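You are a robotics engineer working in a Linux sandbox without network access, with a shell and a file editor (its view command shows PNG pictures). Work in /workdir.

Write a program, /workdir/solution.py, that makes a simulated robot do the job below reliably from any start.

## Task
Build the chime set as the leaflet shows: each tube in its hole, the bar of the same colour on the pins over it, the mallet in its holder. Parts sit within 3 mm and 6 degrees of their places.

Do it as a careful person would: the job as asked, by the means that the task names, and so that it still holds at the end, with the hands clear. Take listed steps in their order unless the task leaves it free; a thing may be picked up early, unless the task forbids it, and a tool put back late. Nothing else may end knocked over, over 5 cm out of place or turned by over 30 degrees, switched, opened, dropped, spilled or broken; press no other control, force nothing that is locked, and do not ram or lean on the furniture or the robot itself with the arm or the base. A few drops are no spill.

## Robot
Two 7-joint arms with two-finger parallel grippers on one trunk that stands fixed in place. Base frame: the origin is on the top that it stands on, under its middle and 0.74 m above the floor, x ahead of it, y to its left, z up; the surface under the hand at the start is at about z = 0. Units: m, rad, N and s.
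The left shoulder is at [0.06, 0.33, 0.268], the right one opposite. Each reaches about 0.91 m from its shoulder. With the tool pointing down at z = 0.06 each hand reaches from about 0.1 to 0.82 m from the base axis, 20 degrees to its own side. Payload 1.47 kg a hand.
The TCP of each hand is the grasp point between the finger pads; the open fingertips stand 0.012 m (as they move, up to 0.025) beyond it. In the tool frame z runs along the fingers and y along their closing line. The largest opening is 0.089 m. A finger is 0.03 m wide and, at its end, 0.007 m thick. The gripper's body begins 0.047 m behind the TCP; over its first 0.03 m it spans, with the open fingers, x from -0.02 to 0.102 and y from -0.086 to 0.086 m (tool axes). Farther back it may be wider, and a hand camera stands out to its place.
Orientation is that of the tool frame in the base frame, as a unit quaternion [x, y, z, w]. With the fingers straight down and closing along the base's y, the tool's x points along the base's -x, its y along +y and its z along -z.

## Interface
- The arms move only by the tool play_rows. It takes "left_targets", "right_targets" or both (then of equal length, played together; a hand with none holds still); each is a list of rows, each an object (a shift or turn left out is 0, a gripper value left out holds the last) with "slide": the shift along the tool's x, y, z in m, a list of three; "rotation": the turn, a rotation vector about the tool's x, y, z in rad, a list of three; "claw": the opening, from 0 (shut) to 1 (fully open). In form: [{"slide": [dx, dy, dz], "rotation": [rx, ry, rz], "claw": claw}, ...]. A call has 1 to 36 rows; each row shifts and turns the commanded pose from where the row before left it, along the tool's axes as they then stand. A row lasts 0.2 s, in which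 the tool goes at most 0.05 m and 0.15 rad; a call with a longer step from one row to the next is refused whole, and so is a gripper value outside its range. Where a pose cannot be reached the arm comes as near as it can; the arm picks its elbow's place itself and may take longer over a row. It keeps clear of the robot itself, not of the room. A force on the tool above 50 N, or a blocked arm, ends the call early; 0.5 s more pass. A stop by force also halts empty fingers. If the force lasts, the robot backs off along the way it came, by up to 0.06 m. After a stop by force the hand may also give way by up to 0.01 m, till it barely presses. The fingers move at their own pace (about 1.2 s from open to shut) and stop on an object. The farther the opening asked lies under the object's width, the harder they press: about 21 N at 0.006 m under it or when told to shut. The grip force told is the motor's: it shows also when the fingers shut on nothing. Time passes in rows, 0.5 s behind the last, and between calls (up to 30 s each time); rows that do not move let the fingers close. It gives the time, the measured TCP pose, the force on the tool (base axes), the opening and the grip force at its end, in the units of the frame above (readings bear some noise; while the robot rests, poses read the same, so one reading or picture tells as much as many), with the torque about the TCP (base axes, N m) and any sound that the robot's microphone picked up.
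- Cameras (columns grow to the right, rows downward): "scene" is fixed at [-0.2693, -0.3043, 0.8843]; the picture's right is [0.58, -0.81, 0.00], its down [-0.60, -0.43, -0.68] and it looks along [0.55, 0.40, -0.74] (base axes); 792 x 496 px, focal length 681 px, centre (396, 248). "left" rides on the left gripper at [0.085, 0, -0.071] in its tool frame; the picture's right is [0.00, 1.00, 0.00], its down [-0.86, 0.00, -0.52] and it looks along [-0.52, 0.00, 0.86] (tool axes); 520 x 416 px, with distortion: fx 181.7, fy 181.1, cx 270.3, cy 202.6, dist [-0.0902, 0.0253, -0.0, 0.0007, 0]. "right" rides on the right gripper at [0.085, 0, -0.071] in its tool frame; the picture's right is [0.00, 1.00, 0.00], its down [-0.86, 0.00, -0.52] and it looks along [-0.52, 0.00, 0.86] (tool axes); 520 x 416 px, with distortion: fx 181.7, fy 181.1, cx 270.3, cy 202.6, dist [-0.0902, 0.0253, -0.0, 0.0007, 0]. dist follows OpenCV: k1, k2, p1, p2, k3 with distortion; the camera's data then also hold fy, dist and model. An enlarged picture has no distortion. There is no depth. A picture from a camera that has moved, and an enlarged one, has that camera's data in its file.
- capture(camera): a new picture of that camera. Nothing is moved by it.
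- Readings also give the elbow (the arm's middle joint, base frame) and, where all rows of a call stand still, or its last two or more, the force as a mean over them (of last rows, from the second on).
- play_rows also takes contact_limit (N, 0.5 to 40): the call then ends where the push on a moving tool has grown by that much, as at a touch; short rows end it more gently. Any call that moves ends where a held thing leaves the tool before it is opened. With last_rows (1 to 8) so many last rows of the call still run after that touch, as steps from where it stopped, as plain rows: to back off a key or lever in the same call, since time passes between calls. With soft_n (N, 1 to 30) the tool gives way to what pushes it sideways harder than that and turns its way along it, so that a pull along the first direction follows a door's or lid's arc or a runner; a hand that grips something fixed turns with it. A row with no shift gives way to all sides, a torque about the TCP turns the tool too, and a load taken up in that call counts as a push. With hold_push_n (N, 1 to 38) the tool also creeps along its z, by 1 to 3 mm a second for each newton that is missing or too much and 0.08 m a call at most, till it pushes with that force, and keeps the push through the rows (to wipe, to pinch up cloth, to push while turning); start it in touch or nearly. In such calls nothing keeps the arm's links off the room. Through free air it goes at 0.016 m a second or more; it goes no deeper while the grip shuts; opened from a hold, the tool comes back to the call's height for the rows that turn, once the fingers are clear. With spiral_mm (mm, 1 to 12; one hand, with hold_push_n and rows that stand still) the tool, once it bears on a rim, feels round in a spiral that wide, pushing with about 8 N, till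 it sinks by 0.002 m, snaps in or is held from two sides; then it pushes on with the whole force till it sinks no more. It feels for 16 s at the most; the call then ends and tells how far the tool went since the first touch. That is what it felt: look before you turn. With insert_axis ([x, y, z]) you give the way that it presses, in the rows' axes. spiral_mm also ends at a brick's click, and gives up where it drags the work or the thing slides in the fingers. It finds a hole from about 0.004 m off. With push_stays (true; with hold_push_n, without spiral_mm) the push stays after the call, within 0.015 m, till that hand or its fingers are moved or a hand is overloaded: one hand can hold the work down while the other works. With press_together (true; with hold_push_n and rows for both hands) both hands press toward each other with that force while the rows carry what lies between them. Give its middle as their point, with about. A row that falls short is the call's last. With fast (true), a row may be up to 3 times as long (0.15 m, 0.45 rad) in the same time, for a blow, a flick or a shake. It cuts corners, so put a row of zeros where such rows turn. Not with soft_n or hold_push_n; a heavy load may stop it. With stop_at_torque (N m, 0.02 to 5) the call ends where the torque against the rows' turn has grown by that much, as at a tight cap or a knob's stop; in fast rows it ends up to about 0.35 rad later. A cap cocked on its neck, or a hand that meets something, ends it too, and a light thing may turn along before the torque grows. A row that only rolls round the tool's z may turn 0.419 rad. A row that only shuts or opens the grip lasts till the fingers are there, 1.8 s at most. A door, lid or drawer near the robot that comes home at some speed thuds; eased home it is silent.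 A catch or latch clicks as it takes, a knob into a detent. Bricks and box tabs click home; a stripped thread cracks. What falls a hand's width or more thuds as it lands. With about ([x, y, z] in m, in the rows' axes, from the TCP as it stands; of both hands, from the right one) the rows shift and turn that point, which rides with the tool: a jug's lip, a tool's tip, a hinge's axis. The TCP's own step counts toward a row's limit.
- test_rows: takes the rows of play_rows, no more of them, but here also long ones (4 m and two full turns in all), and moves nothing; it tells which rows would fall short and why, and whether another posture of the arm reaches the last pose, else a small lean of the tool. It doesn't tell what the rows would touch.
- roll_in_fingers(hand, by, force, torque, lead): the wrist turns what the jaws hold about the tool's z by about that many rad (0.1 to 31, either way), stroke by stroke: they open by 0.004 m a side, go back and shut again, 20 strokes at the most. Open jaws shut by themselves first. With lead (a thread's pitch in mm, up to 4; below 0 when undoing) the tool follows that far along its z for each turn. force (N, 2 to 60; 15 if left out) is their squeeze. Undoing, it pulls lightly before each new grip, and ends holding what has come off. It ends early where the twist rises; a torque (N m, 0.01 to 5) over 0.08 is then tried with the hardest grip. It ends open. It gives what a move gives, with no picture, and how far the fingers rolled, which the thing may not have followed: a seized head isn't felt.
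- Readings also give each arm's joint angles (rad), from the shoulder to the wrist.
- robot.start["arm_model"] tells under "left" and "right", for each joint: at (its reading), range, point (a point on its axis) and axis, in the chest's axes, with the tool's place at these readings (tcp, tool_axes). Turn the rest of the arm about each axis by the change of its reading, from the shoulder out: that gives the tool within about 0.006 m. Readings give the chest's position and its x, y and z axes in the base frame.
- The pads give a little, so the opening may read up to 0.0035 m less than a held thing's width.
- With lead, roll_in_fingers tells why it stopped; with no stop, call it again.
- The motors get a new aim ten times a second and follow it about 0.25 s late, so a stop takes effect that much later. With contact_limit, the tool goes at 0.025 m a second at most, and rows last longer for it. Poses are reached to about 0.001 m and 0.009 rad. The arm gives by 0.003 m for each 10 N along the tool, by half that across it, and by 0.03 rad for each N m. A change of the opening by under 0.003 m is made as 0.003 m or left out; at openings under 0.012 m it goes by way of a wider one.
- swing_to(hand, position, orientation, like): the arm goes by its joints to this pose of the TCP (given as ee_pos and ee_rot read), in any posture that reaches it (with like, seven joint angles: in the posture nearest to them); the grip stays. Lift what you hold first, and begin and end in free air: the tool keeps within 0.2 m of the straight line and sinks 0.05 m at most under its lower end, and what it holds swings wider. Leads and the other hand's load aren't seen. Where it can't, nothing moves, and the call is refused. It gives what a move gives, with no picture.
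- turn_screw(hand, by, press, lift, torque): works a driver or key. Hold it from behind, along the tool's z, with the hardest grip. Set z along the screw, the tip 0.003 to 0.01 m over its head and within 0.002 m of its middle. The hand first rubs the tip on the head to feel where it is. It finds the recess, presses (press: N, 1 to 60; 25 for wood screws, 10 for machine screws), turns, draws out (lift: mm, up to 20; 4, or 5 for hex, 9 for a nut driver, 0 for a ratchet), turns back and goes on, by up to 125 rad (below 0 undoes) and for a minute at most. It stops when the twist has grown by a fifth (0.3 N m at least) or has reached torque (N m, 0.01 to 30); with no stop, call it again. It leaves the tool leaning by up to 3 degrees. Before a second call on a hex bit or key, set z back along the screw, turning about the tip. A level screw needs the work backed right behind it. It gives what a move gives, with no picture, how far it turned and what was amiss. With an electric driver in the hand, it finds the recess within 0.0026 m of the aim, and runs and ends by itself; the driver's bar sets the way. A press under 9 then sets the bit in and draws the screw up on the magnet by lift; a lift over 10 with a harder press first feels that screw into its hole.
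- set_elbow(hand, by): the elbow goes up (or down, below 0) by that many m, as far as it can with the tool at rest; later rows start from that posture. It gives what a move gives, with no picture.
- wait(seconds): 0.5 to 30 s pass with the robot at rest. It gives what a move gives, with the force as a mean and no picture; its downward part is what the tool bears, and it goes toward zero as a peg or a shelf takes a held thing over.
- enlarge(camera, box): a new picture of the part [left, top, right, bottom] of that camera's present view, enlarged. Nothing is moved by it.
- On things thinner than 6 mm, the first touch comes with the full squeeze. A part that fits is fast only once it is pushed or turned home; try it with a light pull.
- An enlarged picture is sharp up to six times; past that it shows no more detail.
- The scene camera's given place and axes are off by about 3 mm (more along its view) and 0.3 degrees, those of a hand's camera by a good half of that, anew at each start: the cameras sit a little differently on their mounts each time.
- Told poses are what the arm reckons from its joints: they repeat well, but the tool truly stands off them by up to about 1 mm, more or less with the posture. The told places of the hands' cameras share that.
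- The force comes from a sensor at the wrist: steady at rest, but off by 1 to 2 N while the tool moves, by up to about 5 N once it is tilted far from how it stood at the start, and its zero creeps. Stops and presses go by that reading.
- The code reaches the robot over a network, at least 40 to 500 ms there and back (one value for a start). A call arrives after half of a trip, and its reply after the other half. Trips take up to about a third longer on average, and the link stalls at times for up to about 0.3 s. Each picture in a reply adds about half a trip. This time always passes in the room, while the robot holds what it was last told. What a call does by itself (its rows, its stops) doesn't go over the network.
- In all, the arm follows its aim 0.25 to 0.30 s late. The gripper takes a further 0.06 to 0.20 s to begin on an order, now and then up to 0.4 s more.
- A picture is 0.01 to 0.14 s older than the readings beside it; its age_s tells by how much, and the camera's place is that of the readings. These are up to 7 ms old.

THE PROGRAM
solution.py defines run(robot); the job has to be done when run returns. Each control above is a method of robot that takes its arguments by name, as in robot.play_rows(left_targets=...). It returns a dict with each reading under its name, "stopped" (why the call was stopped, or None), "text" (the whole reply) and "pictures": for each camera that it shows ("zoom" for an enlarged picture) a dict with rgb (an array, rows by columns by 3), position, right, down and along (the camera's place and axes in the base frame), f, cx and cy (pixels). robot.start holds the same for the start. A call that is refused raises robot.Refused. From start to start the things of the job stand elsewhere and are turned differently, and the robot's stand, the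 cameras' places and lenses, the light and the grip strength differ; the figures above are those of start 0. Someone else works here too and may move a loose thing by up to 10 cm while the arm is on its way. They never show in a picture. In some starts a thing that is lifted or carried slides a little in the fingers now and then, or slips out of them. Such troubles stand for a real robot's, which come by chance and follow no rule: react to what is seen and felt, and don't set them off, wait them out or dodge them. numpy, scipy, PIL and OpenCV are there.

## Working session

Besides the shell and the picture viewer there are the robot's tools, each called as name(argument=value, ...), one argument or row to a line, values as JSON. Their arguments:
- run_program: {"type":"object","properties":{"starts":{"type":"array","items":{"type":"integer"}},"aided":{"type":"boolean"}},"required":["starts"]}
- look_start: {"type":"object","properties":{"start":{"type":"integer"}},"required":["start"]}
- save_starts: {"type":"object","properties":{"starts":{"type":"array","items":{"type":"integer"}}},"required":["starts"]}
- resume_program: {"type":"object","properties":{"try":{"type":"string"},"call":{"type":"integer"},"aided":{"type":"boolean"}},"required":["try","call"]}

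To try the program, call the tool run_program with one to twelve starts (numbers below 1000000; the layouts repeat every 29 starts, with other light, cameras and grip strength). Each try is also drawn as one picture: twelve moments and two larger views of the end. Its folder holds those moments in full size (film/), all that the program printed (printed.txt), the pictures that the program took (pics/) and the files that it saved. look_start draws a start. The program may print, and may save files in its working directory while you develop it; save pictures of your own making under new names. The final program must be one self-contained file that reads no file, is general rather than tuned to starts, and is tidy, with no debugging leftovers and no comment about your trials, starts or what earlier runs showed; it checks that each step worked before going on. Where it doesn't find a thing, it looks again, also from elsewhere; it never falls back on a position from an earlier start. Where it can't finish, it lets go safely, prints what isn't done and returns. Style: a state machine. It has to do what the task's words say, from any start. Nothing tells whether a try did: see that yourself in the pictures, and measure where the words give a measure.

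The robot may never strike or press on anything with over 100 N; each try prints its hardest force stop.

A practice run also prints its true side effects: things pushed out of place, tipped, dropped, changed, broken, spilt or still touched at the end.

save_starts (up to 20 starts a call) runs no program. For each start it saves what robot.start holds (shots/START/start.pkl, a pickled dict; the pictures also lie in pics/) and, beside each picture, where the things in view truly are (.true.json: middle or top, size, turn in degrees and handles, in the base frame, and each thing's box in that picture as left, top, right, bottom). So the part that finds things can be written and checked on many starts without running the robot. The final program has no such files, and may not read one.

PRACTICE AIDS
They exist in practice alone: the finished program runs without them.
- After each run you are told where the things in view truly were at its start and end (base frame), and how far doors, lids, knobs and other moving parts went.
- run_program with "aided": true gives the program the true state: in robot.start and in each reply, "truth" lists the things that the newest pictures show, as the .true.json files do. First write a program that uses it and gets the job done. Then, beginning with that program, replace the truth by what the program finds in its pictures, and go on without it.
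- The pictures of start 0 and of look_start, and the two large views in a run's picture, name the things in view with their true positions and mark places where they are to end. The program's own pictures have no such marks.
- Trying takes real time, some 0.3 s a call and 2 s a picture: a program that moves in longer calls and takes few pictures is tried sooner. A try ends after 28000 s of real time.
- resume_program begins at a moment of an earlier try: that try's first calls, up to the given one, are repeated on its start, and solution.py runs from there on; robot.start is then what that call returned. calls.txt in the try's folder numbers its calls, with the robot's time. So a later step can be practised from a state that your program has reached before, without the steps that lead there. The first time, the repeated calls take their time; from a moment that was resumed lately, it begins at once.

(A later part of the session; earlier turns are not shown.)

```bash
cd /workdir && grep -n "" runs/036_start235/log.txt | sed -n '/hand_over/,+12p' | cut -c1-600 | head -70; cat dev/debug.py | head -120
```

```text
# ---- development only
import time as _time, pickle as _pickle
np.set_printoptions(precision=1, suppress=True, linewidth=200)
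_LOG = open('log.txt', 'w'); _VIEWS = []; _T0 = _time.time(); _NOW = [0.0]
class _TimeUp(BaseException): pass
def _log(*a):
    print(f'[{_time.time()-_T0:4.0f} {_NOW[0]:4.0f}]', *a, file=_LOG, flush=True)
    if _time.time() - _T0 > 5000 and a[0] != 'bias': raise _TimeUp
def _ang(t): return np.degrees(tool_angles(t)).round().astype(int)
def _pp(t): return 'None' if t is None else f'{t[:3,3]} z{t[:3,2]*57.3}' + (f' yaw{np.degrees(np.arctan2(t[1,0],t[0,0])):.1f}')
_read = Arm.read
def read(self, reply):
    _NOW[0] = reply['time_s']; return _read(self, reply)
Arm.read = read
_play = Arm.play
def play(self, rows, gap=None, **o):
    s = _play(self, rows, gap, **o)
    _log(f'    play {self.side} n{len(rows)} {o.get("contact_limit","")} -> {self.tool[:3,3]} {np.degrees(tool_angles(self.tool))} gap{self.gap:.1f} F{self.force} q{self.joints}', s or ''); return s
Arm.play = play
_allows = Arm.allows
def allows(self, w):
    r = _allows(self, w)
    if not r:
        try: t = self.robot.test_rows(**{self.side + "_targets": rows_along(between([self.aim] + w, 500, 1.5))})['text'][:300]
        except self.robot.Refused as e: t = str(e)[:200]
        _log('    NOT ALLOWED', self.side, w[-1][:3, 3], _ang(w[-1]), t.replace('\n', ' '))
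    return r
Arm.allows = allows
_raise = Arm.raise_elbow
def raise_elbow(self):
    q, t = self.joints, self.tool; _raise(self)
    if q is not self.joints: _log('    elbow', q, '->', self.joints, (self.tool - t)[:3, 3])
Arm.raise_elbow = raise_elbow
_look = Arm.look
def look(self, *a, **k):
    v = _look(self, *a, **k)
    if v is not None:
        v.number = len(_VIEWS); v.fits = []
        _VIEWS.append(dict(png=cv2.imencode('.png', np.clip(v.rgb + .5, 0, 255).astype(np.uint8))[1], fits=v.fits, tool=self.tool, gap=self.gap,
                           **{k: getattr(v, k) for k in ('eye', 'axes', 'focal', 'centre', 'distortion', 'size')}))
    return v
Arm.look = look
def _note(view, thing, m, start, spread, others):
    if hasattr(view, 'fits') and m.pose is not None: view.fits.append((thing.name, m.pose, m.quality, start, tuple(spread), [tuple(s) for s in others]))
    _log(f'    fit v{getattr(view,"number","-")} {thing.name} q{m.quality:.2f} n{m.seen} {_pp(m.pose)}', '' if m.pose is None or start is None else f'd{(m.pose-start)[:3,3]}')
_recognise, _fit, _depth = recognise, fit, [0]
def recognise(views, thing, trials, spread, others, *a, **k):
    view = views[0]; _depth[0] += 1; m = _recognise(views, thing, trials, spread, others, *a, **k); _depth[0] -= 1
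    if m.quality > 0.45 or len(trials) == 1 and spread != RESTING: _note(view, thing, m, trials[0][0] if len(trials) == 1 else None, spread, others)
    return m
def fit(views, thing, start, spread, reach, others, *a):
    view = views[0]; m = _fit(views, thing, start, spread, reach, others, *a)
    if not _depth[0]: _note(view, thing, m, start, spread, others)
    return m
_travel = Job.travel
def travel(self, arm, goal):
    r = _travel(self, arm, goal)
    if not r: _log('  NO TRAVEL', arm.side, arm.tool[:3, 3], _ang(arm.tool), arm.joints, '->', goal[:3, 3], _ang(goal))
    return r
Job.travel = travel
_plan = Bay.plan
def plan(self, arms, part, allows, level):
    t = _time.time(); p = _plan(self, arms, part, allows, level)
    if p: _log(f'  plan {part.name} {p.arm.side} {p.kind} at{p.grip.tool[:3,3]} {_ang(p.grip.tool)} w{p.grip.width:.0f}/{p.grip.opening:.0f} c{p.grip.cost:.1f} m{p.grip.margin} {_time.time()-t:.1f}s')
    else: _log(f'  {"NO PLAN" if level != LEVELS[0] else "no easy plan"} {part.name} {_pp(part.pose)} {_time.time()-t:.1f}s')
    return p
Bay.plan = plan
_pd = Bay.plan_rescue
def plan_rescue(self, arms, part, allows):
    t = _time.time(); p = _pd(self, arms, part, allows)
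    _log(f'  plan {part.name} {p.arm.side} RESCUE {p.kind} {self.stroke} at{p.grip.tool[:3,3]} {_ang(p.grip.tool)} c{p.grip.cost:.1f} {_time.time()-t:.1f}s' if p else f'  NO PLAN to rescue {part.name}'); return p
Bay.plan_rescue = plan_rescue
def _run(self):
    state = getattr(self, "first", self.find_frame); states = []
    try:
        while state:
            _log(state.__name__.upper(), self.part.name if self.part else '')
            if state.__name__ == 'lower': _log('  goal', self.goal.kind, self.goal.tool[:3, 3], np.degrees(tool_angles(self.goal.tool)), 'rise', self.goal.rise, 'held', _pp(self.grip.held))
            if state.__name__ == 'choose':
                _log('  state', len(states)); states.append(dict(poses={t.name: t.pose for t in (self.bay.bench, self.bay.frame, self.bay.leaflet, *self.bay.parts)}, arms={s: (a.tool, a.joints, a.gap, a.bias) for s, a in self.arms.items()}))
            state = state()
    except _TimeUp:
        print('practice time cap')
    finally:
        _log('bias', [(a.bias[:3], a.bias[3:] * 57.3) for a in self.arms.values()], 'frame', _pp(self.bay.frame.pose))
        _pickle.dump((_VIEWS, states), open('views.pkl', 'wb'))
Job.run = _run
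_lettering = lettering
def lettering(view, bar):
    r = _lettering(view, bar)
    if r < .6: _log(f'  LETTER {bar.name} {r:.2f}')
    return r
_hunt = Job.hunt
def hunt(self, part, near):
    _log('  HUNT', part.name, near); r = _hunt(self, part, near)
    T = [t for t in self.robot.capture(camera='scene').get('truth') or [] if part.name.split()[-1] in t['name'] and part.pose is not None]
    T = sorted(T, key=lambda t: np.linalg.norm(1000 * np.array(t['centre']) - apply(part.pose, part.foot / 2)))[:1]
    _log('  HUNTED', part.name, None if part.pose is None else _pp(inverse(self.bay.bench.pose) @ part.pose), [(1000 * np.array(t['centre']) - apply(part.pose, part.foot / 2), t['tilt']) for t in T], [p.name for p in r]); return r
Job.hunt = hunt
_verify = Bay.verify
def verify(self, views, part, guess):
    m = _verify(self, views, part, guess); _log(f'  VERIFY v{views[0].number} n{len(views)} {part.name} q{m.quality:.2f}', '' if m.pose is None else f'{strayed(part, guess, m.pose):.0f}'); return m
Bay.verify = verify
```

```bash
cd /workdir && cat src/d_arm.py
```

```text
# ---------------------------------------------------------------- the arms

FULL_OPENING = 89
CAMERA_PLACE = np.array([85.0, 0, -71])
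CAMERA_AXES = np.array([[0, 1, 0], [-0.8553, 0, -0.5182], [-0.5182, 0, 0.8553]]).T
PARKED_JOINTS = np.array([-0.57, -0.75, 0, 2.34, 0, 1.55, 1.0])
WRIST = [cylinder(0, 0, 46, (-170, -315))]
MAST = [cylinder(0, 0, 47, (0, 95)), box((-90, 72), (-27, 27), (90, 118)), rod((-10, 0, 120), (-164, 0, 700), 24)]
STAND = MAST + [cylinder(60, y, radius, z) for y in (330, -330) for radius, z in ((64, (0, 12)), (54, (0, 330)))]
# Balls round the forearm: how far back from the wrist, out along the elbow's axis, out along the wrist's, radius.
FOREARM = np.array([(290, 85, 0, 48), (235, 75, 0, 48), (225, 0, 0, 48), (165, 0, 0, 44),
                    (105, 0, 20, 46), (60, 0, 68, 42), (0, 0, 68, 44), (0, 0, 0, 46)])


def rows_along(path, gap=None):
    """The rows that take the tool along a path of poses."""
    rows = []
    for a, b in zip(path, path[1:]):
        step = inverse(a) @ b
        rows.append({"slide": (step[:3, 3] / 1000).round(6).tolist(),
                     "rotation": turn_vector(step[:3, :3]).round(6).tolist()})
        if gap is not None:
            rows[-1]["claw"] = min(gap / FULL_OPENING, 1)
    return rows


class Arm:
    """One arm: its readings, its kinematics, its moves and its camera."""

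    def __init__(self, robot, side):
        self.robot, self.side = robot, side
        model = robot.start["arm_model"][side]
        chest = pose(1000 * np.array(robot.start["chest position"]), np.array(robot.start["chest axes"]).T)
        self.rest_joints, self.limits = np.array(model["at"]), np.array(model["range"])
        self.range = self.limits + (0.1, -0.1)
        self.limits[(0, 2, 3), :] += (-0.3, 0.3)  # the robot gets round these limits by swinging the elbow aside
        self.limits[5, 0] = -0.05  # past this the wrist flips over
        self.axes = unit(np.array(model["axis"]) @ chest[:3, :3].T)
        self.points = apply(chest, 1000 * np.array(model["point"]))
        self.rest_tool = chest @ pose(1000 * np.array(model["tcp"]), turn(turn_vector(np.array(model["tool_axes"]).T)))
        self.shoulder, self.sign = self.points[1], 1 if side == "left" else -1
        self.parking = tool_pose((280, self.sign * 478, 340), -self.sign * np.pi / 2)
        self.lens = robot.start["pictures"][side]
        self.bias = np.zeros(6)
        self.aim = None
        self.read(robot.start)

    def read(self, reply):
        side = self.side
        rotation = Rotation.from_quat(reply[side + "_ee_rot"]).as_matrix()
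        self.tool = pose(1000 * np.array(reply[side + "_ee_pos"]), rotation)
        self.joints = np.array(reply[side + "_joint angles"])
        self.gap = 1000 * reply[side + "_finger_gap"]
        self.force = np.array(reply[side + "_contact_force"])
        # Rows start from the commanded pose, about which the measured one scatters.
        steady = self.aim is not None and not reply["stopped"] and alike(self.aim, self.tool, 0.05, 3)
        self.aim = blend(self.aim, self.tool, 0.5) if steady else self.tool
        return reply["stopped"]

    def parked(self):
        return distance(self.tool, self.parking) < 5

    def holds(self, width):
        return max(width - 5, 1.5) < self.gap < width + 4

    def kinematics(self, joints):
        """The tool's pose, and the points and axes of the joints."""
        rotation, shift = np.eye(3), np.zeros(3)
        points, axes = np.empty((7, 3)), np.empty((7, 3))
        for k, change in enumerate(joints - self.rest_joints):
            points[k], axes[k] = rotation @ self.points[k] + shift, rotation @ self.axes[k]
            rotation = rotation @ turn(self.axes[k] * change)
            shift = points[k] - rotation @ self.points[k]
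        return pose(shift, rotation) @ self.rest_tool, points, axes

    def posture(self, joints):
        """The tool's pose, and balls round the forearm and the elbow."""
        tool, points, axes = self.kinematics(joints)
        elbow, wrist = points[3], points[5]
        ways = np.array([axes[4] * np.sign(axes[4] @ (elbow - wrist)), self.sign * axes[3], self.sign * axes[5]])
        return tool, np.vstack([np.column_stack([wrist + FOREARM[:, :3] @ ways, FOREARM[:, 3]]),
                                [[*(elbow + out * ways[1]), 50] for out in (-35, 30, 85)]])

    def track(self, joints, target):
        """The joints after the least change that takes the tool to a nearby target."""
        for _ in range(6):
            tool, points, axes = self.kinematics(joints)
            error = np.r_[(target - tool)[:3, 3] / 1000, turn_vector(target[:3, :3] @ tool[:3, :3].T)]
            slopes = np.hstack([np.cross(axes, tool[:3, 3] - points) / 1000, axes]).T
            change = slopes.T @ np.linalg.solve(slopes @ slopes.T + 1e-4 * np.eye(6), error)
            size = np.abs(change).max()
            joints = joints + change / max(size / 0.17, 1)
            if size < 0.17:
                break
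        return joints

    def follow(self, joints, waypoints):
        """The joints at the end of a move and balls round the links on the way, or None if out of reach."""
        low = np.minimum(self.limits[:, 0] + 0.08, joints - 0.02)
        high = np.maximum(self.limits[:, 1] - 0.08, joints + 0.02)
        links = []
        for target in between(waypoints, 25, 0.12):
            joints = self.track(joints, target)
            tool, spheres = self.posture(joints)
            if (joints < low).any() or (joints > high).any() or distance(tool, target) > 10:
                return None
            links.append(spheres)
        return joints, np.vstack(links)

    def outward(self, tool):
        """From the shoulder to the wrist, seen from above."""
        return (tool[:3, 3] - 200 * tool[:3, 2] - self.shoulder)[:2]

    def twist(self, tool):
        """How far the hand is turned from the middle of its range, in which the camera faces away from the shoulder."""
        x, y = self.outward(tool)
        return wrap(tool_angles(tool)[0] + np.pi - np.arctan2(y, x))

    def turns(self, joints, start, goal):
        """The changes of yaw, pitch and roll from start to goal that do not wind the wrist up; the best first."""
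        change = wrap(tool_angles(goal) - tool_angles(start))
        wound = self.sign * joints[6] + wrap(self.twist(start) - self.sign * joints[6])
        a, b = self.outward(start), self.outward(goal)
        sweep = np.arctan2(b[1], b[0]) - np.arctan2(a[1], a[0])
        twist = self.twist(goal)
        ends = sorted((twist, twist - 2 * np.pi * np.sign(twist)),
                      key=lambda end: abs(end - wound) + 8 * max(abs(end) - 2.6, 0))
        return [np.array([end - wound + sweep, *change[1:]]) for end in ends if abs(end) < 3.5]

    def effort(self, tool):
        """How awkward a pose is: very near or far, or with the camera toward the arm's own base."""
        reach, twist = np.linalg.norm(self.outward(tool)), abs(self.twist(tool))
        cramp = max(200 - reach, 0) / 50 + max(160 - reach, 0) / 5
        return cramp + max(reach - 450, 0) / 150 + 0.08 * twist ** 2 + 1.5 * max(twist - 2.3, 0)

    def raise_elbow(self):
        """Undoes the sideways drift of the elbow; far from the shoulder that would wind the arm up."""
        if abs(self.joints[2]) > 0.6 and np.linalg.norm(self.outward(self.tool)) < 400:
            with contextlib.suppress(self.robot.Refused):
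                self.read(self.robot.set_elbow(hand=self.side, by=0.3))

    def swing(self, postures):
        """Goes by the joints through these postures; False if the robot refuses one."""
        for joints in postures:
            tool = self.kinematics(joints)[0]
            place, quaternion = (tool[:3, 3] / 1000).tolist(), Rotation.from_matrix(tool[:3, :3]).as_quat().tolist()
            try:
                reply = self.robot.swing_to(hand=self.side, position=place, orientation=quaternion,
                                            like=joints.tolist())
            except self.robot.Refused:
                return False
            if self.read(reply) or np.abs(self.joints - joints).max() > 0.3:
                return False
        return True

    def allows(self, waypoints):
        """Asks the robot whether the arm gets through these poses."""
        rows = rows_along(between([self.aim] + waypoints, 500, 1.5))
        try:
            return not rows or "every row is in reach" in self.robot.test_rows(**{self.side + "_targets": rows})["text"]
        except self.robot.Refused:
            return False

    def play(self, path, gap=None, **options):
        """Plays a row to each pose of a path; returns why the tool did not get to the end, if it did not."""
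        while path:
            path = between([self.aim, path[0]], 48, 0.148)[1:-1] + path
            stretch, path = [self.aim, *path[:36]], path[36:]
            self.aim = stretch[-1]
            stopped = self.read(self.robot.play_rows(**{self.side + "_targets": rows_along(stretch, gap)}, **options))
            if stopped or not alike(stretch[-1], self.tool, 0.1):
                return stopped or "out of reach"
        return None

    def move(self, waypoints, step=42, gap=None, **options):
        """Goes through the waypoints, pausing at each corner so that it is not cut."""
        path = [self.aim]
        for waypoint in waypoints:
            leg = between([path[-1], waypoint], step, 0.14)[1:]
            if leg and len(path) > 1 and unit((waypoint - path[-1])[:3, 3]) @ unit((path[-1] - path[-2])[:3, 3]) < 0.8:
                path.append(path[-1])
            path += leg
        return self.play(path[1:], gap, **options)

    def set_gap(self, gap):
        return self.play([self.aim], gap)

    def look(self, points, least_span=0.0):
        """A picture enlarged to the part of the view in which the points lie; None if they are outside it."""
        axes = self.tool[:3, :3] @ CAMERA_AXES
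        whole = View(dict(self.lens, position=apply(self.tool, CAMERA_PLACE) / 1000,
                          right=axes[:, 0], down=axes[:, 1], along=axes[:, 2]), self.bias)
        pixels = np.clip(whole.project(np.array(points, float)), 0, whole.size)
        low, high = pixels.min(0), pixels.max(0)
        if (high - low).min() < 2:
            return None
        half = whole.size / 2 * np.clip(((high - low) / whole.size).max(), max(least_span, 1 / 6), 1)
        middle = np.clip((low + high) / 2, half, whole.size - half)
        if half[0] > 0.4 * whole.size[0]:
            picture = self.robot.capture(camera=self.side)["pictures"][self.side]
        else:
            window = np.r_[middle - half, middle + half].round().astype(int).tolist()
            picture = self.robot.enlarge(camera=self.side, box=window)["pictures"]["zoom"]
        return View(picture, self.bias, placed(self.tool, hand_body(self.gap), 1))
```

```bash
cd /workdir && cat src/e_planner.py
```

```text
# ---------------------------------------------------------------- planning

WIDE, NARROW = 12, 2.5  # margins to keep on the way
LEVELS = ((WIDE, 5), (WIDE, np.inf), (NARROW, np.inf))  # from easy to hard: the margin, and the most a grip may cost
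Grip = namedtuple("Grip", "tool held width opening cost margin", defaults=[WIDE])
Goal = namedtuple("Goal", "kind tool rise cost")
Plan = namedtuple("Plan", "part arm grip route kind")
SEAT, STAND_UP, LAY_DOWN, ASIDE, HAND_OVER, PUSH = "seat", "stand up", "lay down", "aside", "hand over", "push"
RESTING, LOOSE = (10, 10, 0.3, 0.7, 0.7, 10), (10,) * 6
FOUND, CONFIRMED, SURE = 0.6, 0.7, 0.8
HOVER, HEADROOM, RELEASE_PLAY, RUN_UP, MAX_LEAN = 60, 16, 8, 4, np.radians(58)


@functools.cache
def hand_balls(gap):
    return balls(hand_body(gap) + WRIST)


def loaded_balls(part, grip):
    return np.vstack([hand_balls(grip.width), balls(placed(grip.held, part.body), 5)])


def backed(tool, length):
    return shifted(tool, -length * tool[:3, 2])


def strayed(part, a, b):
    """The most by which an end of the part differs between two poses."""
    ends = part.foot / 2 + np.outer((0.5, -0.5), part.length * part.lengthwise)
    return np.linalg.norm(apply(a, ends) - apply(b, ends), axis=1).max()


def either_way(*sizes):
    return list(dict.fromkeys(sign * size for size in sizes for sign in (1, -1)))


def grips_at(part, point, approach, closing, width, depth, cost, aside=0):
    """Grips with a point of the part depth behind the fingertips; a leaning hand has it near the pads' low edge."""
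    across = np.cross(closing, approach)
    rotation = np.column_stack([across, closing, approach])
    on_pads = (np.clip(aside - 8 * across[2], -10, 10), 0, fingertip(width) - depth)
    tool = pose(apply(part.pose, point) - rotation @ on_pads, rotation)
    cost += 2 * lean(tool) + 4 * abs(closing[2])
    return [Grip(tool, inverse(tool) @ part.pose, width, min(width + play, FULL_OPENING), cost + extra)
            for play, extra in ((12, 0), (7, 0.8))]


def round_grips(part, along, radius, depth, cost):
    """The grips across a round part at a point of its axis, with the closing line about level."""
    axis = part.pose[:3, 2]
    level = unit(np.cross(axis, Z if abs(axis[2]) < 0.99 else X))
    lying = abs(axis[2]) < 0.7
    holds = [(depth, cost, 0), (4, cost + 1.5, 0), (4, cost + 2, 10), (4, cost + 2, -10)][:4 if lying else 1]
    angles, grips = np.radians(np.arange(0, 360, 7.5 if lying else 15)), []
    for spin, slant in itertools.product(angles, angles):
        closing = turn(spin * axis) @ level
        approach = turn(slant * closing) @ axis
        if abs(closing[2]) < 0.4 and -approach[2] > np.cos(MAX_LEAN):
            for hold in holds:
                grips += grips_at(part, along * Z, approach, closing, 2 * radius, *hold)
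    return grips


def bar_grips(part, side=Z):
    """The grips across a bar from one of its sides, given in its own axes: the face or a long edge.

    A bar that lies tilted can also be pinched askew, by two opposite corners of its section.
    """
    along, outward = part.pose[:3, 0], part.pose[:3, :3] @ side
    across, end, grips = np.cross(outward, along), part.length / 2, []
    width, middle = (BAR_WIDTH, part.foot / 2) if side[2] else (BAR_HEIGHT, part.foot / 2 + 7 * side)
    rolls = either_way(0, 0.12, 0.24) + (either_way(0.36, 0.48) if side[2] and abs(across[2]) > 0.25 else [])
    for offset, sense, slant, roll, depth in itertools.product(
            either_way(0, 20, 42, end - 6, end + 4), (1, -1), either_way(0, 0.25, 0.5), rolls, (5, 3.4, 1.9)):
        leaning = turn(roll * along) @ turn(slant * across)
        cost = 0.7 * (5 - depth) + 2 * abs(slant) + 4 * abs(roll) + abs(offset) / 20 + (abs(offset) > end)
        grips += grips_at(part, middle + offset * X, leaning @ -outward, sense * leaning @ across,
                          width, depth + 7 * abs(roll), cost)
    return grips


def pushes(bar, way):
    """Poses with a fingertip just behind the end of a bar that is to go this way.

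    The fingers are shut, or so far apart that the idle one passes on the other side of a neighbour.
    """
    grips, across = [], np.cross(Z, way)
    hands = [(way, 7, 0, 0), *((across, 15, gap, side * (gap / 2 + 3.5)) for gap in (0, 31, 60) for side in (1, -1))]
    for (closing, half, gap, finger), sense, slant, roll, y in itertools.product(
            hands, (1, -1), either_way(0, 0.2), either_way(0, 0.2, 0.4), np.linspace(-10, 10, 15)):
        leaning = turn(roll * way) @ turn(slant * across)
        point = (-(way @ bar.pose[:3, 0]) * (bar.length / 2 + half + RUN_UP), y, 0)
        grip = grips_at(bar, point, leaning @ -Z, sense * leaning @ closing, gap, 3.5, abs(y) / 10)[0]
        grips.append(grip._replace(tool=grip.tool @ pose(finger * Y), opening=gap))
    return grips


def grips_for(part):
    axis = part.pose[:3, 2]
    if isinstance(part, Mallet):
        return round_grips(part, 0, BALL_RADIUS, 16 if axis[2] > 0.7 else 7, 0)
    if isinstance(part, Bar):
        sides = [side for side in (Z, Y, -Y) if part.pose[2, :3] @ side > 0.6]
        return [grip for side in sides for grip in bar_grips(part, side)]
    grips = []
    if axis[2] > -0.5:
        grips += round_grips(part, -COLLAR_HEIGHT / 2, COLLAR_RADIUS, 8, 0)
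    if axis[2] < 0.5:
        grips += round_grips(part, 9 - part.length, TUBE_RADIUS, 6, 0.8)
    if abs(axis[2]) < 0.3:
        for sense, slant in itertools.product((1, -1), either_way(0, 0.2, 0.4, 0.6)):
            grips += grips_at(part, part.foot / 2, turn(slant * axis) @ unit(axis * axis[2] - Z), sense * axis,
                              part.length, 7, 1.0)
    return grips


def crossings(start, goal, change):
    """Ways from one pose to another by a change of yaw, pitch and roll, the low and short ones first."""
    first, count = tool_angles(start), int(np.abs(change).max() // 1.2) + 1
    for extra, aisle, slant in itertools.product((0, 30, 70, 120, 180), (None, 260, 225), (0, 1, 0.4)):
        height = max(start[2, 3], goal[2, 3]) + extra
        if extra and height > 420 or slant and not 0.1 < max(lean(start), lean(goal)) < 1.3:
            continue
        ends = [shifted(end, (Z + slant * (end[:3, 2] / min(end[2, 2], -0.1) - Z)) * (height - end[2, 3]))
                for end in (start, goal)]
        a, b = (np.array([aisle, end[1, 3], height]) if aisle else end[:3, 3] for end in ends)
        crossing = [tool_pose(a + (b - a) * k / count, *(first + change * k / count)) for k in range(count + 1)]
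        yield [ends[0], *crossing, ends[1], goal]


@contextlib.contextmanager
def supposed(part, at):
    """Puts a part at another pose in thought."""
    actual, part.pose = part.pose, at
    yield
    part.pose = actual


def swing_line(start, end, step):
    return np.linspace(start, end, int(np.abs(end - start).max() / step) + 2)[1:]


class Bay:
    """Knows where things are, and finds grips, goals and ways that keep clear of them."""

    def __init__(self):
        self.bench, self.frame, self.leaflet = Bench(), Frame(), Leaflet()
        self.tubes, self.bars, self.mallet = [Tube(n) for n in NOTES], [Bar(n) for n in NOTES], Mallet()
        self.parts = [*self.tubes, *self.bars, self.mallet]
        self.lying_places, self.failed, self.stroke = {}, {}, None

    def solids(self, but=None):
        return [s for thing in (self.bench, self.frame, self.leaflet, *self.parts) if thing is not but
                for s in thing.solids()]

    def supports(self):
        return placed(self.bench.pose, self.bench.supports)

    def floor(self, point):
        """The height of the deck, the rack, the board or the table under a point."""
        if (np.abs(apply(inverse(self.frame.pose), point)[:2]) < (62, 130)).all():
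            return DECK_TOP
        x, y, _ = apply(inverse(self.bench.pose), point)
        if abs(x) < 45 and 160 < y < 376:
            return RACK_TOP
        return BOARD_TOP if abs(x) < 100 and -404 < y < 386 else 0

    def trials(self, eye, patch, part, rests):
        """The resting poses in which the part would show its colour on the line from the eye to the patch."""
        trials = []
        for (at, shifts), floor in itertools.product(rests, (0, BOARD_TOP, RACK_TOP, DECK_TOP)):
            mark = apply(at, part.mark)
            place = eye + (patch - eye) * (mark[2] + floor - eye[2]) / (patch[2] - eye[2])
            if self.floor(place) == floor:
                trials.append((shifted(at, place - mark), shifts))
        return trials

    def identify(self, views, part, patch):
        """The best fit of the part at rest where a patch of its colour shows."""
        others, rests, matches = self.solids(part) + STAND, part.rests(), []
        for some in (rests[:1], rests[1:]):
            matches.append(recognise(views, part, self.trials(views[0].eye, patch, part, some), RESTING, others))
            if matches[-1].quality > SURE:
                break
        return best_of(matches)

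    def candidates(self, view, part, centre, reach):
        """Poses in which a wide picture may show the part, the likeliest first."""
        coloured = [s for thing in (self.leaflet, *self.parts) if thing is not part for s in thing.solids(4)]
        points = patches(view, part.hues, centre * (1, 1, 0) + 15 * Z, reach)
        found = []
        for patch in points[~hidden(view.eye, points, coloured + self.bench.solids() + view.blinds)][:6]:
            found.append(self.identify([view], part, patch))
            if found[-1].quality > SURE:
                break
        return [match.pose for match in sorted(found, key=lambda match: -match.quality)[:3] if match.quality > 0.4]

    def identify_loose(self, views, part, middle, direction, length):
        """The best fit of the part, in any pose, to a streak of its colour."""
        pitch, yaw = np.degrees([-np.arcsin(direction[2]), np.arctan2(direction[1], direction[0])])
        tumbles = part.tumbles(pitch, yaw, np.clip((part.length - length) / 2 + 12, 12, 60))
        trials = [(pose(middle - spin @ part.mark, spin), shifts) for spin, shifts in tumbles]
        return recognise(views, part, trials, LOOSE, self.solids(part) + STAND, count=12)

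    def loose_candidates(self, views, part, centre):
        """Poses in which wide pictures from several sides may show the part, the likeliest first."""
        known = [*self.leaflet.solids(10), *self.frame.solids(), *self.bench.solids(8), *self.supports()[:2]]
        if part is self.mallet:
            least = 0.1
            known += placed(self.bench.pose, Bench.woodwork) + [s for other in self.parts for s in other.solids(6)]
        else:
            deck = apply(self.frame.pose, grid(6, 60, 120))[None]
            wood = np.concatenate([[0], *(tint(view.sample(deck, part.hues))[view.shows(deck)] for view in views)])
            least = np.percentile(wood, 80) + 0.04
            known += [s for other in self.parts if other.hues == part.hues for s in other.solids(6)]
        others = self.solids(part) + STAND
        found = [fit(views, part, self.seat(part), LOOSE, 5, others)]
        for streak in itertools.islice(streaks(views, part.hues, least, centre, known, self.frame.solids(-2)[:3]), 4):
            found.append(self.identify_loose(views, part, *streak))
            if found[-1].quality > SURE:
                break
        else:
            found += [fit(views, part, guess, LOOSE, 5, others)
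                      for view in views[:2] for guess in self.candidates(view, part, centre, 300)]
        return [match.pose for match in sorted(found, key=lambda match: -match.quality)[:3] if match.quality > 0.4]

    def verify(self, views, part, guess):
        """The best fit near a guess in close pictures from several sides; a pose at rest is preferred."""
        mark = apply(guess, part.mark)
        loose = best_of([fit(views, part, guess, LOOSE, 4, self.solids(part) + STAND),
                         self.identify_loose(views, part, mark, guess[:3, :3] @ part.lengthwise, part.length)])
        resting = self.identify(views, part, mark)
        return resting if resting.quality > loose.quality - 0.05 else loose

    def disturbed(self, views, part):
        """The loose parts near this one that the pictures do not show where they were."""
        near = [other for other in self.parts if other is not part and other.pose is not None
                and not self.seated(other) and distance(other.pose, part.pose) < 150]
        matches = [fit(views, other, other.pose, RESTING, 4, self.solids(other) + STAND) for other in near]
        return [other for other, match in zip(near, matches)
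                if match.quality < FOUND or strayed(other, other.pose, match.pose) > 3]

    def seat(self, part):
        return self.frame.pose @ part.seat

    def move_frame(self, at):
        """Takes a new measure of the frame's pose; what is seated in it goes along."""
        for part in filter(self.seated, self.parts):
            part.pose = at @ inverse(self.frame.pose) @ part.pose
        self.frame.pose = at

    def seated(self, part, proud=0):
        if part.pose is None:
            return False
        off = inverse(self.seat(part)) @ part.pose
        if isinstance(part, Bar):
            aligned = abs(off[0, 0]) > np.cos(0.06) and off[2, 2] > 0.9
        else:
            aligned = off[2, 2] > np.cos(0.1)
        return np.hypot(*off[:2, 3]) < part.play and -2.5 < off[2, 3] < 2.5 + proud and aligned

    def lift(self, part, tool):
        """The way out of a grip: up until the part is free of any hole, stand or pins, then back."""
        foot = apply(part.pose, part.foot)
        rim = DECK_TOP + (PIN_TOP if isinstance(part, Bar) else HOLDER[2])
        x, y, _ = apply(inverse(self.frame.pose), foot)
        if abs(x) > 68 or not -161 < y < 137 or foot[2] < RACK_TOP:
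            rim = Bench.stand_top if isinstance(part, Mallet) else 0
        free = shifted(tool, Z * (8 + (max(rim - foot[2], 0) if part.pose[2, 2] > 0.9 else 0)))
        return [free, backed(free, 30)]

    def room(self, spheres, tools, part):
        """For each tool pose the gap between the balls and the things about; -1 if they touch the bench top."""
        spheres = carried(spheres, tools)
        return np.where(clearance(spheres, self.supports(), 2).min(1) > 0.5,
                        clearance(spheres, self.solids(part) + STAND, 10).min(1), -1)

    def follow(self, arm, joints, waypoints, part=None):
        """The joints after a move, or None if it is out of reach or takes a link too near to a thing."""
        followed = arm.follow(joints, waypoints)
        if followed is not None and clearance(followed[1], self.solids(part) + self.supports() + MAST).min() > 6:
            return followed[0]
        return None

    def routes(self, arm, joints, start, goal, spheres, part=None, margin=WIDE):
        """Free ways to the goal, each with the joints at its end."""
        obstacles = self.solids(part) + self.supports() + STAND
        margin = min(margin, clearance(carried(spheres, [start, goal]), obstacles).min() - 1.5)
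        for change in arm.turns(joints, start, goal):
            misses = 0
            for waypoints in crossings(start, goal, change):
                end = self.follow(arm, joints, [start] + waypoints, part)
                misses += end is None
                if misses >= 9:
                    break
                path = between([start] + waypoints, 12, 0.08)
                if end is not None and clearance(carried(spheres, path), obstacles).min() > margin:
                    yield waypoints, end

    def free_swing(self, arm, start, end):
        """How far an arm gets from one posture straight toward another while it stays well clear of things."""
        line = swing_line(start, end, 0.05)
        tools, links = map(np.array, zip(*map(arm.posture, [arm.joints, *line])))
        obstacles = self.solids() + self.supports()
        gaps = np.minimum(clearance(links, obstacles + MAST).min(1),
                          clearance(carried(hand_balls(round(arm.gap)), tools), obstacles + STAND).min(1))
        margins = np.minimum(gaps[0] - 1 + 15 * np.abs(line - arm.joints).max(1), 25)
        free = (gaps[1:] > margins) & (np.abs(tools[1:, :3, 3] - (320, 0, 320)) < (220, 600, 300)).all(1)
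        return [start, *line[free.cumprod() > 0]][-1]

    def unwinding(self, arm):
        """Postures by which an arm can swing back to its parking posture: two random trees grow till they meet."""
        trees, aim = ([[arm.joints]], [[PARKED_JOINTS]]), PARKED_JOINTS
        for k in range(400):
            for tree in trees[::(-1) ** k]:
                branch = min(tree, key=lambda branch: np.abs(branch[-1] - aim).sum())
                aim = self.free_swing(arm, branch[-1], aim)
                tree.append(branch + [aim])
            if np.allclose(trees[0][-1][-1], trees[1][-1][-1]):
                break
            low, high = np.sort([arm.joints, PARKED_JOINTS], 0)
            aim = np.random.uniform(low - 0.8, high + 0.8).clip(*arm.range.T)
        else:
            return []
        (start, *rest), postures = trees[0][-1] + trees[1][-1][-2::-1], []
        while rest:
            far = next(k for k in reversed(range(len(rest)))
                       if k == 0 or np.allclose(self.free_swing(arm, start, rest[k]), rest[k]))
            postures += list(swing_line(start, rest[far], 0.5))
            start, *rest = rest[far:]
        return postures

    def spots(self, part):
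        """Free places where a part can be set down, the roomiest first: on the board and, for a bar, on the rack."""
        rack, board = grid(11, 0, 77) + (0, 279, RACK_TOP), grid(35, 70, 105) + (0, -265, BOARD_TOP)
        for area, least in ((rack, 25), (board, 45))[not isinstance(part, Bar):]:
            places = apply(self.bench.pose, area)
            room = clearance(as_balls(places + (least - 20) * Z), self.solids(part) + STAND, 150)
            yield from (places[k] for k in np.argsort(-room)[:6] if room[k] > least)

    def goals(self, arm, part, kind, grip):
        """Tool poses that bring a part, held in this grip, to a goal of this kind; the best first."""
        held = inverse(grip.held)
        if kind == HAND_OVER:
            places = itertools.product((262, 290, 230), [22 * arm.sign], (280, 340))
            return [Goal(kind, tool_pose(place, np.pi, 0, arm.sign * np.pi / 2), 0, 0) for place in places]
        if kind == ASIDE:  # a bar on edge is leaned, so that it falls flat when let go
            face = (grip.tool @ grip.held)[:3, 2] if isinstance(part, Bar) else Z
            tool = pose((0, 0, 0), turn_between(face, unit(face + np.sign(face[2]) * Z))) @ grip.tool
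            spheres = carried(loaded_balls(part, grip), [tool])[0]
            under = np.r_[apply(tool @ grip.held, part.foot / 2)[:2], (spheres[:, 2] - spheres[:, 3]).min()]
            tools, rise = [shifted(tool, spot - under + 2 * Z) for spot in self.spots(part)], HEADROOM
        elif kind == LAY_DOWN:
            place, rise = self.lying_places[part], HEADROOM
            sideways = (place[:3, :3] @ held[:3, :3])[:, 2]
            axis = place[:3, 2]
            spin = turn_between(unit(sideways - axis * (axis @ sideways)), unit(axis * axis[2] - Z))
            tools = [pose(place[:3, 3], spin @ place[:3, :3]) @ held]
        else:
            places = [self.seat(part)] if kind == SEAT else [pose(spot - part.foot) for spot in self.spots(part)]
            rise = HEADROOM + (part.travel if kind == SEAT else 0)
            spins = np.radians(np.arange(0, 360, 180 if isinstance(part, Bar) else 15 if kind == SEAT else 30))
            if isinstance(part, Bar):
                spins = spins[[int((grip.tool @ grip.held)[:3, 0] @ places[0][:3, 0] < 0)]]
            else:
                spins = spins - tool_angles(held)[0]
            tools = [place @ pose((0, 0, 0), turn(spin * Z)) @ held for place in places for spin in spins]
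        tools = [tool for tool in tools if lean(tool) < MAX_LEAN + 0.1 or kind == ASIDE]
        spheres = np.vstack([hand_balls(grip.width), hand_balls(grip.width + RELEASE_PLAY)])
        goals = []
        for short in (0, 2, 4, 6) if kind == SEAT else (0,):
            if not tools:
                break
            gaps = self.room(spheres, [shifted(tool, short * Z) for tool in tools], part)
            for tool, gap in zip(tools, gaps):
                yaw = tool_angles(tool)[0]
                cost = 0.3 * abs(arm.twist(tool) - arm.twist(grip.tool)) + 0.1 * (short - gap) + arm.effort(tool)
                if gap > 1:
                    goals.append(Goal(kind, shifted(tool, short * Z), rise - short,
                                      cost + 2 * (kind == SEAT) * abs(np.sin(yaw))))
            tools = [tool for tool, gap in zip(tools, gaps) if gap <= 1]
        return sorted(goals, key=lambda goal: goal.cost)

    def carries(self, arm, joints, start, part, grip, goals, ways=1):
        """The goals that the loaded hand can get to, each with up to so many ways."""
        hand, loaded = hand_balls(grip.width), loaded_balls(part, grip)
        for goal in goals:
            above = shifted(goal.tool, goal.rise * Z)
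            if self.room(hand, between([above, goal.tool], 8, 1) + [backed(goal.tool, HOVER)], part).min() < 1:
                continue
            routes = itertools.islice(self.routes(arm, joints, start, above, loaded, part, grip.margin), ways + 1)
            down_and_away = [above, goal.tool, backed(goal.tool, HOVER)]
            yield from itertools.islice(((goal, route) for route, end in routes
                                         if self.follow(arm, end, down_and_away, part) is not None), ways)

    def free_grips(self, grips, part, shift=np.zeros(3)):
        """The grips in which, after a shift, the open hand touches nothing; tight ones cost more."""
        free = []
        for opening in {grip.opening for grip in grips}:
            some = [grip for grip in grips if grip.opening == opening]
            gaps = self.room(hand_balls(opening), [shifted(grip.tool, shift) for grip in some], part)
            free += [grip._replace(cost=grip.cost + 2.5 * (1 - gap / 10) ** 2)
                     for grip, gap in zip(some, gaps) if gap > 1]
        return free

    def price(self, arm, grip, part):
        """What a grip costs with this arm; after a snag, grips like it and wide openings cost more."""
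        snags = sum(3 * alike(snag, grip.tool, 0.4) + 0.2 * (grip.opening - grip.width) for snag in part.snags)
        return grip.cost + arm.effort(grip.tool) + 0.6 * arm.parked() + snags

    def pick(self, arms, part, kind, allows, margin=WIDE, limit=np.inf):
        """The best arm, grip and way there from which the part can be put to a goal of this kind."""
        grips = self.free_grips([grip for grip in grips_for(part) if grip.cost < limit], part)
        options = [(arm, grip._replace(margin=margin)) for grip in grips if grip.cost < limit for arm in arms]
        patience = 90
        for arm, grip in sorted(options, key=lambda option: self.price(*option, part)):
            failed = self.failed.setdefault((arm, kind, margin), [])
            if patience < 0:
                break
            if sum(alike(tool, grip.tool, 0.2) for tool in failed) > 2:
                continue
            _, askew, along = grip.held[:3, 2]
            if kind in (SEAT, STAND_UP) and (abs(askew) > 0.3 or along > -np.cos(MAX_LEAN + 0.1)):
                continue
            hover, lift = backed(grip.tool, HOVER), self.lift(part, grip.tool)
            if self.room(hand_balls(grip.opening), between([hover, grip.tool, *lift], 6, 1), part).min() < 1:
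                continue
            goals = self.goals(arm, part, kind, grip)
            hand = hand_balls(max(grip.opening, round(arm.gap)))
            ways = self.routes(arm, arm.joints, arm.tool, hover, hand, None, margin) if goals else ()
            for route, joints in itertools.islice(ways, 1):
                joints = self.follow(arm, joints, [hover, grip.tool, *lift], part)
                carries = () if joints is None else self.carries(arm, joints, lift[-1], part, grip, goals[:12])
                for goal, onward in itertools.islice(carries, 2):
                    if allows(arm, [*route, grip.tool, *lift, *onward, goal.tool]):
                        return Plan(part, arm, grip, route, kind)
                    failed.append(grip.tool)
                    patience -= 2
            if goals:
                failed.append(grip.tool)
                patience -= 1
        return None

    def takeovers(self, giver, taker, part):
        """Grips, with the ways to them, in which one hand can take a bar from the other and then seat it."""
        hand = placed(giver.tool, hand_body(giver.gap))
        for grip in sorted(bar_grips(part), key=lambda grip: grip.cost + abs(taker.twist(grip.tool))):
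            spheres = hand_balls(grip.opening)
            if clearance(carried(spheres, [grip.tool]), hand).min() > 9 and self.goals(taker, part, SEAT, grip):
                routes = self.routes(taker, taker.joints, taker.tool, backed(grip.tool, HOVER), spheres)
                yield grip, next(routes, (None,))[0]

    def find_lying_place(self, arms, part, allows):
        """A pose in which the tube, once laid there, can be taken with a leaning hand and stood up."""
        for spot, angle in itertools.product(self.spots(part), np.radians((-90, -135, 180, 135, 90, -45, 45, 0))):
            place = part.lying(spot, heading(angle))
            with supposed(part, place):
                plan = self.pick(arms, part, STAND_UP, allows)
            if plan and self.room(hand_balls(plan.grip.opening + 20), [backed(plan.grip.tool, 6)], part)[0] >= 10:
                return place
        return None

    def strokes(self, arms, bar, allows):
        """Free strokes along a bar after which it can be gripped."""
        actual, others = bar.pose, self.solids(bar)
        for kind, length, sense in itertools.product((SEAT, ASIDE), (48, 36, 24), (1, -1)):
            way = sense * unit(actual[:3, 0] * (1, 1, 0))
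            pushed = shifted(actual, length * way)
            gaps = clearance(carried(balls(bar.body), between([actual, pushed], 5, 1)), others).min(1)
            if gaps.min() > min(gaps[0], 0) - 1.5 and self.floor(actual[:3, 3]) == self.floor(pushed[:3, 3] + 8 * way):
                with supposed(bar, pushed):
                    helps = self.pick(arms, bar, kind, allows)
                if helps:
                    yield (length + RUN_UP) * way

    def plan_rescue(self, arms, part, allows):
        """How to get a part out of a tight place: by setting it aside or, if a bar has no grip, by pushing it."""
        plan = self.pick(arms, part, ASIDE, allows)
        if plan or not isinstance(part, Bar):
            return plan
        for self.stroke in self.strokes(arms, part, allows):
            options = itertools.product(arms, self.free_grips(pushes(part, unit(self.stroke)), part, self.stroke))
            for arm, grip in sorted(options, key=lambda option: self.price(*option, part))[:60]:
                end = shifted(grip.tool, self.stroke)
                way = [backed(grip.tool, HOVER), grip.tool, end, backed(end, HOVER)]
                if self.room(hand_balls(grip.opening), between(way, 6, 1), part).min() < 1:
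                    continue
                hand = hand_balls(max(grip.opening, round(arm.gap)))
                route, joints = next(self.routes(arm, arm.joints, arm.tool, way[0], hand), (None, None))
                if route and self.follow(arm, joints, way, part) is not None and allows(arm, route + way):
                    return Plan(part, arm, grip, route, PUSH)
        return None

    def plan(self, arms, part, allows, level):
        """How to take a part: straight to its seat if that can be done, else by way of a better pose."""
        kinds = [SEAT]
        if isinstance(part, Tube):
            kinds = [SEAT, STAND_UP, LAY_DOWN][0 if part.pose[2, 2] > 0.9 else 1:]
        for kind in kinds:
            if kind == LAY_DOWN and level == LEVELS[0]:
                self.lying_places[part] = self.find_lying_place(arms, part, allows)
            if kind != LAY_DOWN or self.lying_places[part] is not None:
                plan = self.pick(arms, part, kind, allows, *level)
                if plan:
                    return plan
        return None

    def next_plan(self, arms, parts, allows):
        """Which of the parts to take next, and how.

        What lies on top of something comes first; then easy ways go before hard ones, upright parts
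        before lying ones, and those near the frame before the others.
        """
        self.failed = {}
        planners = [functools.partial(self.plan, level=level) for level in LEVELS] + [self.plan_rescue]
        parts = sorted(parts, key=lambda part: (part.pose[2, 2] < 0.9, distance(part.pose, self.frame.pose)))
        on_top = [part for part in parts if apply(part.pose, part.foot / 2)[2] > part.aloft]
        for some in (on_top, [part for part in parts if part not in on_top]):
            for planner, part in itertools.product(planners, some):
                plan = planner(arms, part, allows)
                if plan:
                    return plan
        return None
```

```bash
cd /workdir && ls runs/036_start235; grep -n "HAND_OVER" runs/036_start235/log.txt | head; awk '/HAND_OVER/{c++} c>=1 && c<=2' runs/036_start235/log.txt | cut -c1-700 | head -60
```

```text
calls.txt
film
film.png
log.txt
pics
printed.txt
solution.py
views.pkl
454:[ 679  511] HAND_OVER yellow bar
467:[ 697  528] HAND_OVER yellow bar
480:[ 715  544] HAND_OVER yellow bar
493:[ 739  559] HAND_OVER yellow bar
506:[ 762  575] HAND_OVER yellow bar
518:[ 783  591] HAND_OVER yellow bar
[ 679  511] HAND_OVER yellow bar
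[ 684  516]     play left n21  -> [327.   76.8 291.1] [-178.7    5.1   87.4] gap38.0 F[-5.7 -0.8 29.5] q[ 1.2 -1.  -1.   2.9  1.2  0.7 -0.8] 
[ 686  518]     play left n3  -> [335.4  58.4 292.4] [-175.6    6.6   86. ] gap38.0 F[-2.8  1.5  9.7] q[ 1.3 -0.9 -1.   2.9  1.4  0.6 -0.9] stopped in row 3 (left hand): the force on the tool passed its limit at 64 N (the readings are from after the stop); the commanded pose is now the measured one
[ 687  519]     play left n9 6 -> [336.   54.4 295.5] [-175.6    5.6   87.1] gap38.0 F[-1.8  0.6  5.1] q[ 1.3 -0.9 -1.   2.8  1.4  0.6 -0.9] stopped in row 3 (left hand): the force on the tool changed by as much as was asked; the commanded pose now lies on the row's line, as far along as the tool got
[ 688  520]     play left n1  -> [336.2  54.2 295.6] [-175.4    5.5   86.9] gap38.0 F[-2.4  0.7  5.1] q[ 1.3 -0.9 -1.   2.8  1.4  0.6 -0.9] 
[ 690  521]     play left n3  -> [325.9  73.1 291.7] [178.9   4.8  87.3] gap38.0 F[ 2.9 -9.6 30. ] q[ 1.2 -0.9 -1.   2.8  1.2  0.7 -0.8] out of reach
[ 694  526]     play left n20  -> [267.5 483.4 316.3] [-87.9  -2.2  -5.7] gap38.0 F[-0.2  0.1  0.2] q[-0.4 -0.7 -0.1  2.3 -0.1  1.6  1.1] out of reach
[ 694  526]   NO TRAVEL left [267.5 483.4 316.3] [-88  -2  -6] [-0.4 -0.7 -0.1  2.3 -0.1  1.6  1.1] -> [280. 478. 340.] [-90   0   0]
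[ 695  527]     play right n1  -> [262.1 -21.9 279.5] [180.   -0.2 -89.8] gap26.0 F[ 0.6 -1.1 -0.8] q[ 1.1 -0.8 -0.7  3.   1.7  0.8 -1. ] 
[ 695  527] CARRY yellow bar
[ 696  528]     play right n3  -> [262.1 -21.9 279.6] [180.   -0.2 -89.8] gap26.0 F[ 0.7 -1.  -0.9] q[ 1.1 -0.8 -0.7  3.   1.7  0.8 -1. ] 
[ 696  528] ALIGN yellow bar
[ 697  528]     fit v84 yellow bar q0.93 n70 [325.6  -1.2 279.6] z[-0.4 57.2  3.5] yaw-179.6 d[ 0.9 -1.8  0.7]
[ 697  528] HAND_OVER yellow bar
[ 702  533]     play left n18  -> [327.1  75.6 292.5] [-179.3    3.8   84.8] gap38.0 F[-4.7 -0.3 21.4] q[ 1.2 -1.  -1.   2.9  1.2  0.7 -0.7] 
[ 704  534]     play left n3  -> [333.3  52.1 290.4] [-177.4    3.2   85. ] gap38.0 F[-2.1 11.8 35.5] q[ 1.4 -1.  -1.   2.8  1.3  0.5 -0.8] 
[ 705  535]     play left n7 6 -> [334.6  51.2 292.2] [-177.     5.2   84.1] gap38.0 F[-3.  -0.5  9.4] q[ 1.4 -1.  -1.   2.8  1.3  0.5 -0.8] stopped in row 2 (left hand): the force on the tool changed by as much as was asked; the commanded pose now lies on the row's line, as far along as the tool got
[ 706  536]     play left n1  -> [334.4  51.3 292.7] [-177.     4.9   84.4] gap38.0 F[-3.2  0.  10.2] q[ 1.4 -1.  -1.   2.8  1.3  0.5 -0.8] 
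[ 707  537]     play left n3  -> [326.6  72.5 292.2] [178.6   3.5  85.2] gap38.0 F[ 0.3 -8.3 25.9] q[ 1.3 -1.  -1.   2.8  1.1  0.7 -0.7] 
[ 712  542]     play left n19  -> [269.6 482.3 318.2] [-88.2  -2.2  -5.4] gap38.0 F[-0.1 -0.2  0. ] q[-0.4 -0.7 -0.1  2.3 -0.1  1.6  1.1] out of reach
[ 712  542]   NO TRAVEL left [269.6 482.3 318.2] [-88  -2  -5] [-0.4 -0.7 -0.1  2.3 -0.1  1.6  1.1] -> [280. 478. 340.] [-90   0   0]
[ 713  542]     play right n1  -> [262.1 -21.9 279.5] [180.   -0.2 -89.8] gap26.0 F[ 1. -1. -1.] q[ 1.1 -0.8 -0.7  3.   1.7  0.8 -1. ] 
[ 713  542] CARRY yellow bar
[ 714  544]     play right n3  -> [262.1 -21.9 279.6] [180.   -0.2 -89.8] gap26.0 F[ 1.1 -1.  -1. ] q[ 1.1 -0.8 -0.7  3.   1.7  0.8 -1. ] 
[ 714  544] ALIGN yellow bar
[ 715  544]     fit v85 yellow bar q0.95 n70 [325.5  -1.6 279.7] z[-0.1 57.2  3.9] yaw-179.9 d[-0.1 -0.4  0.2]
```

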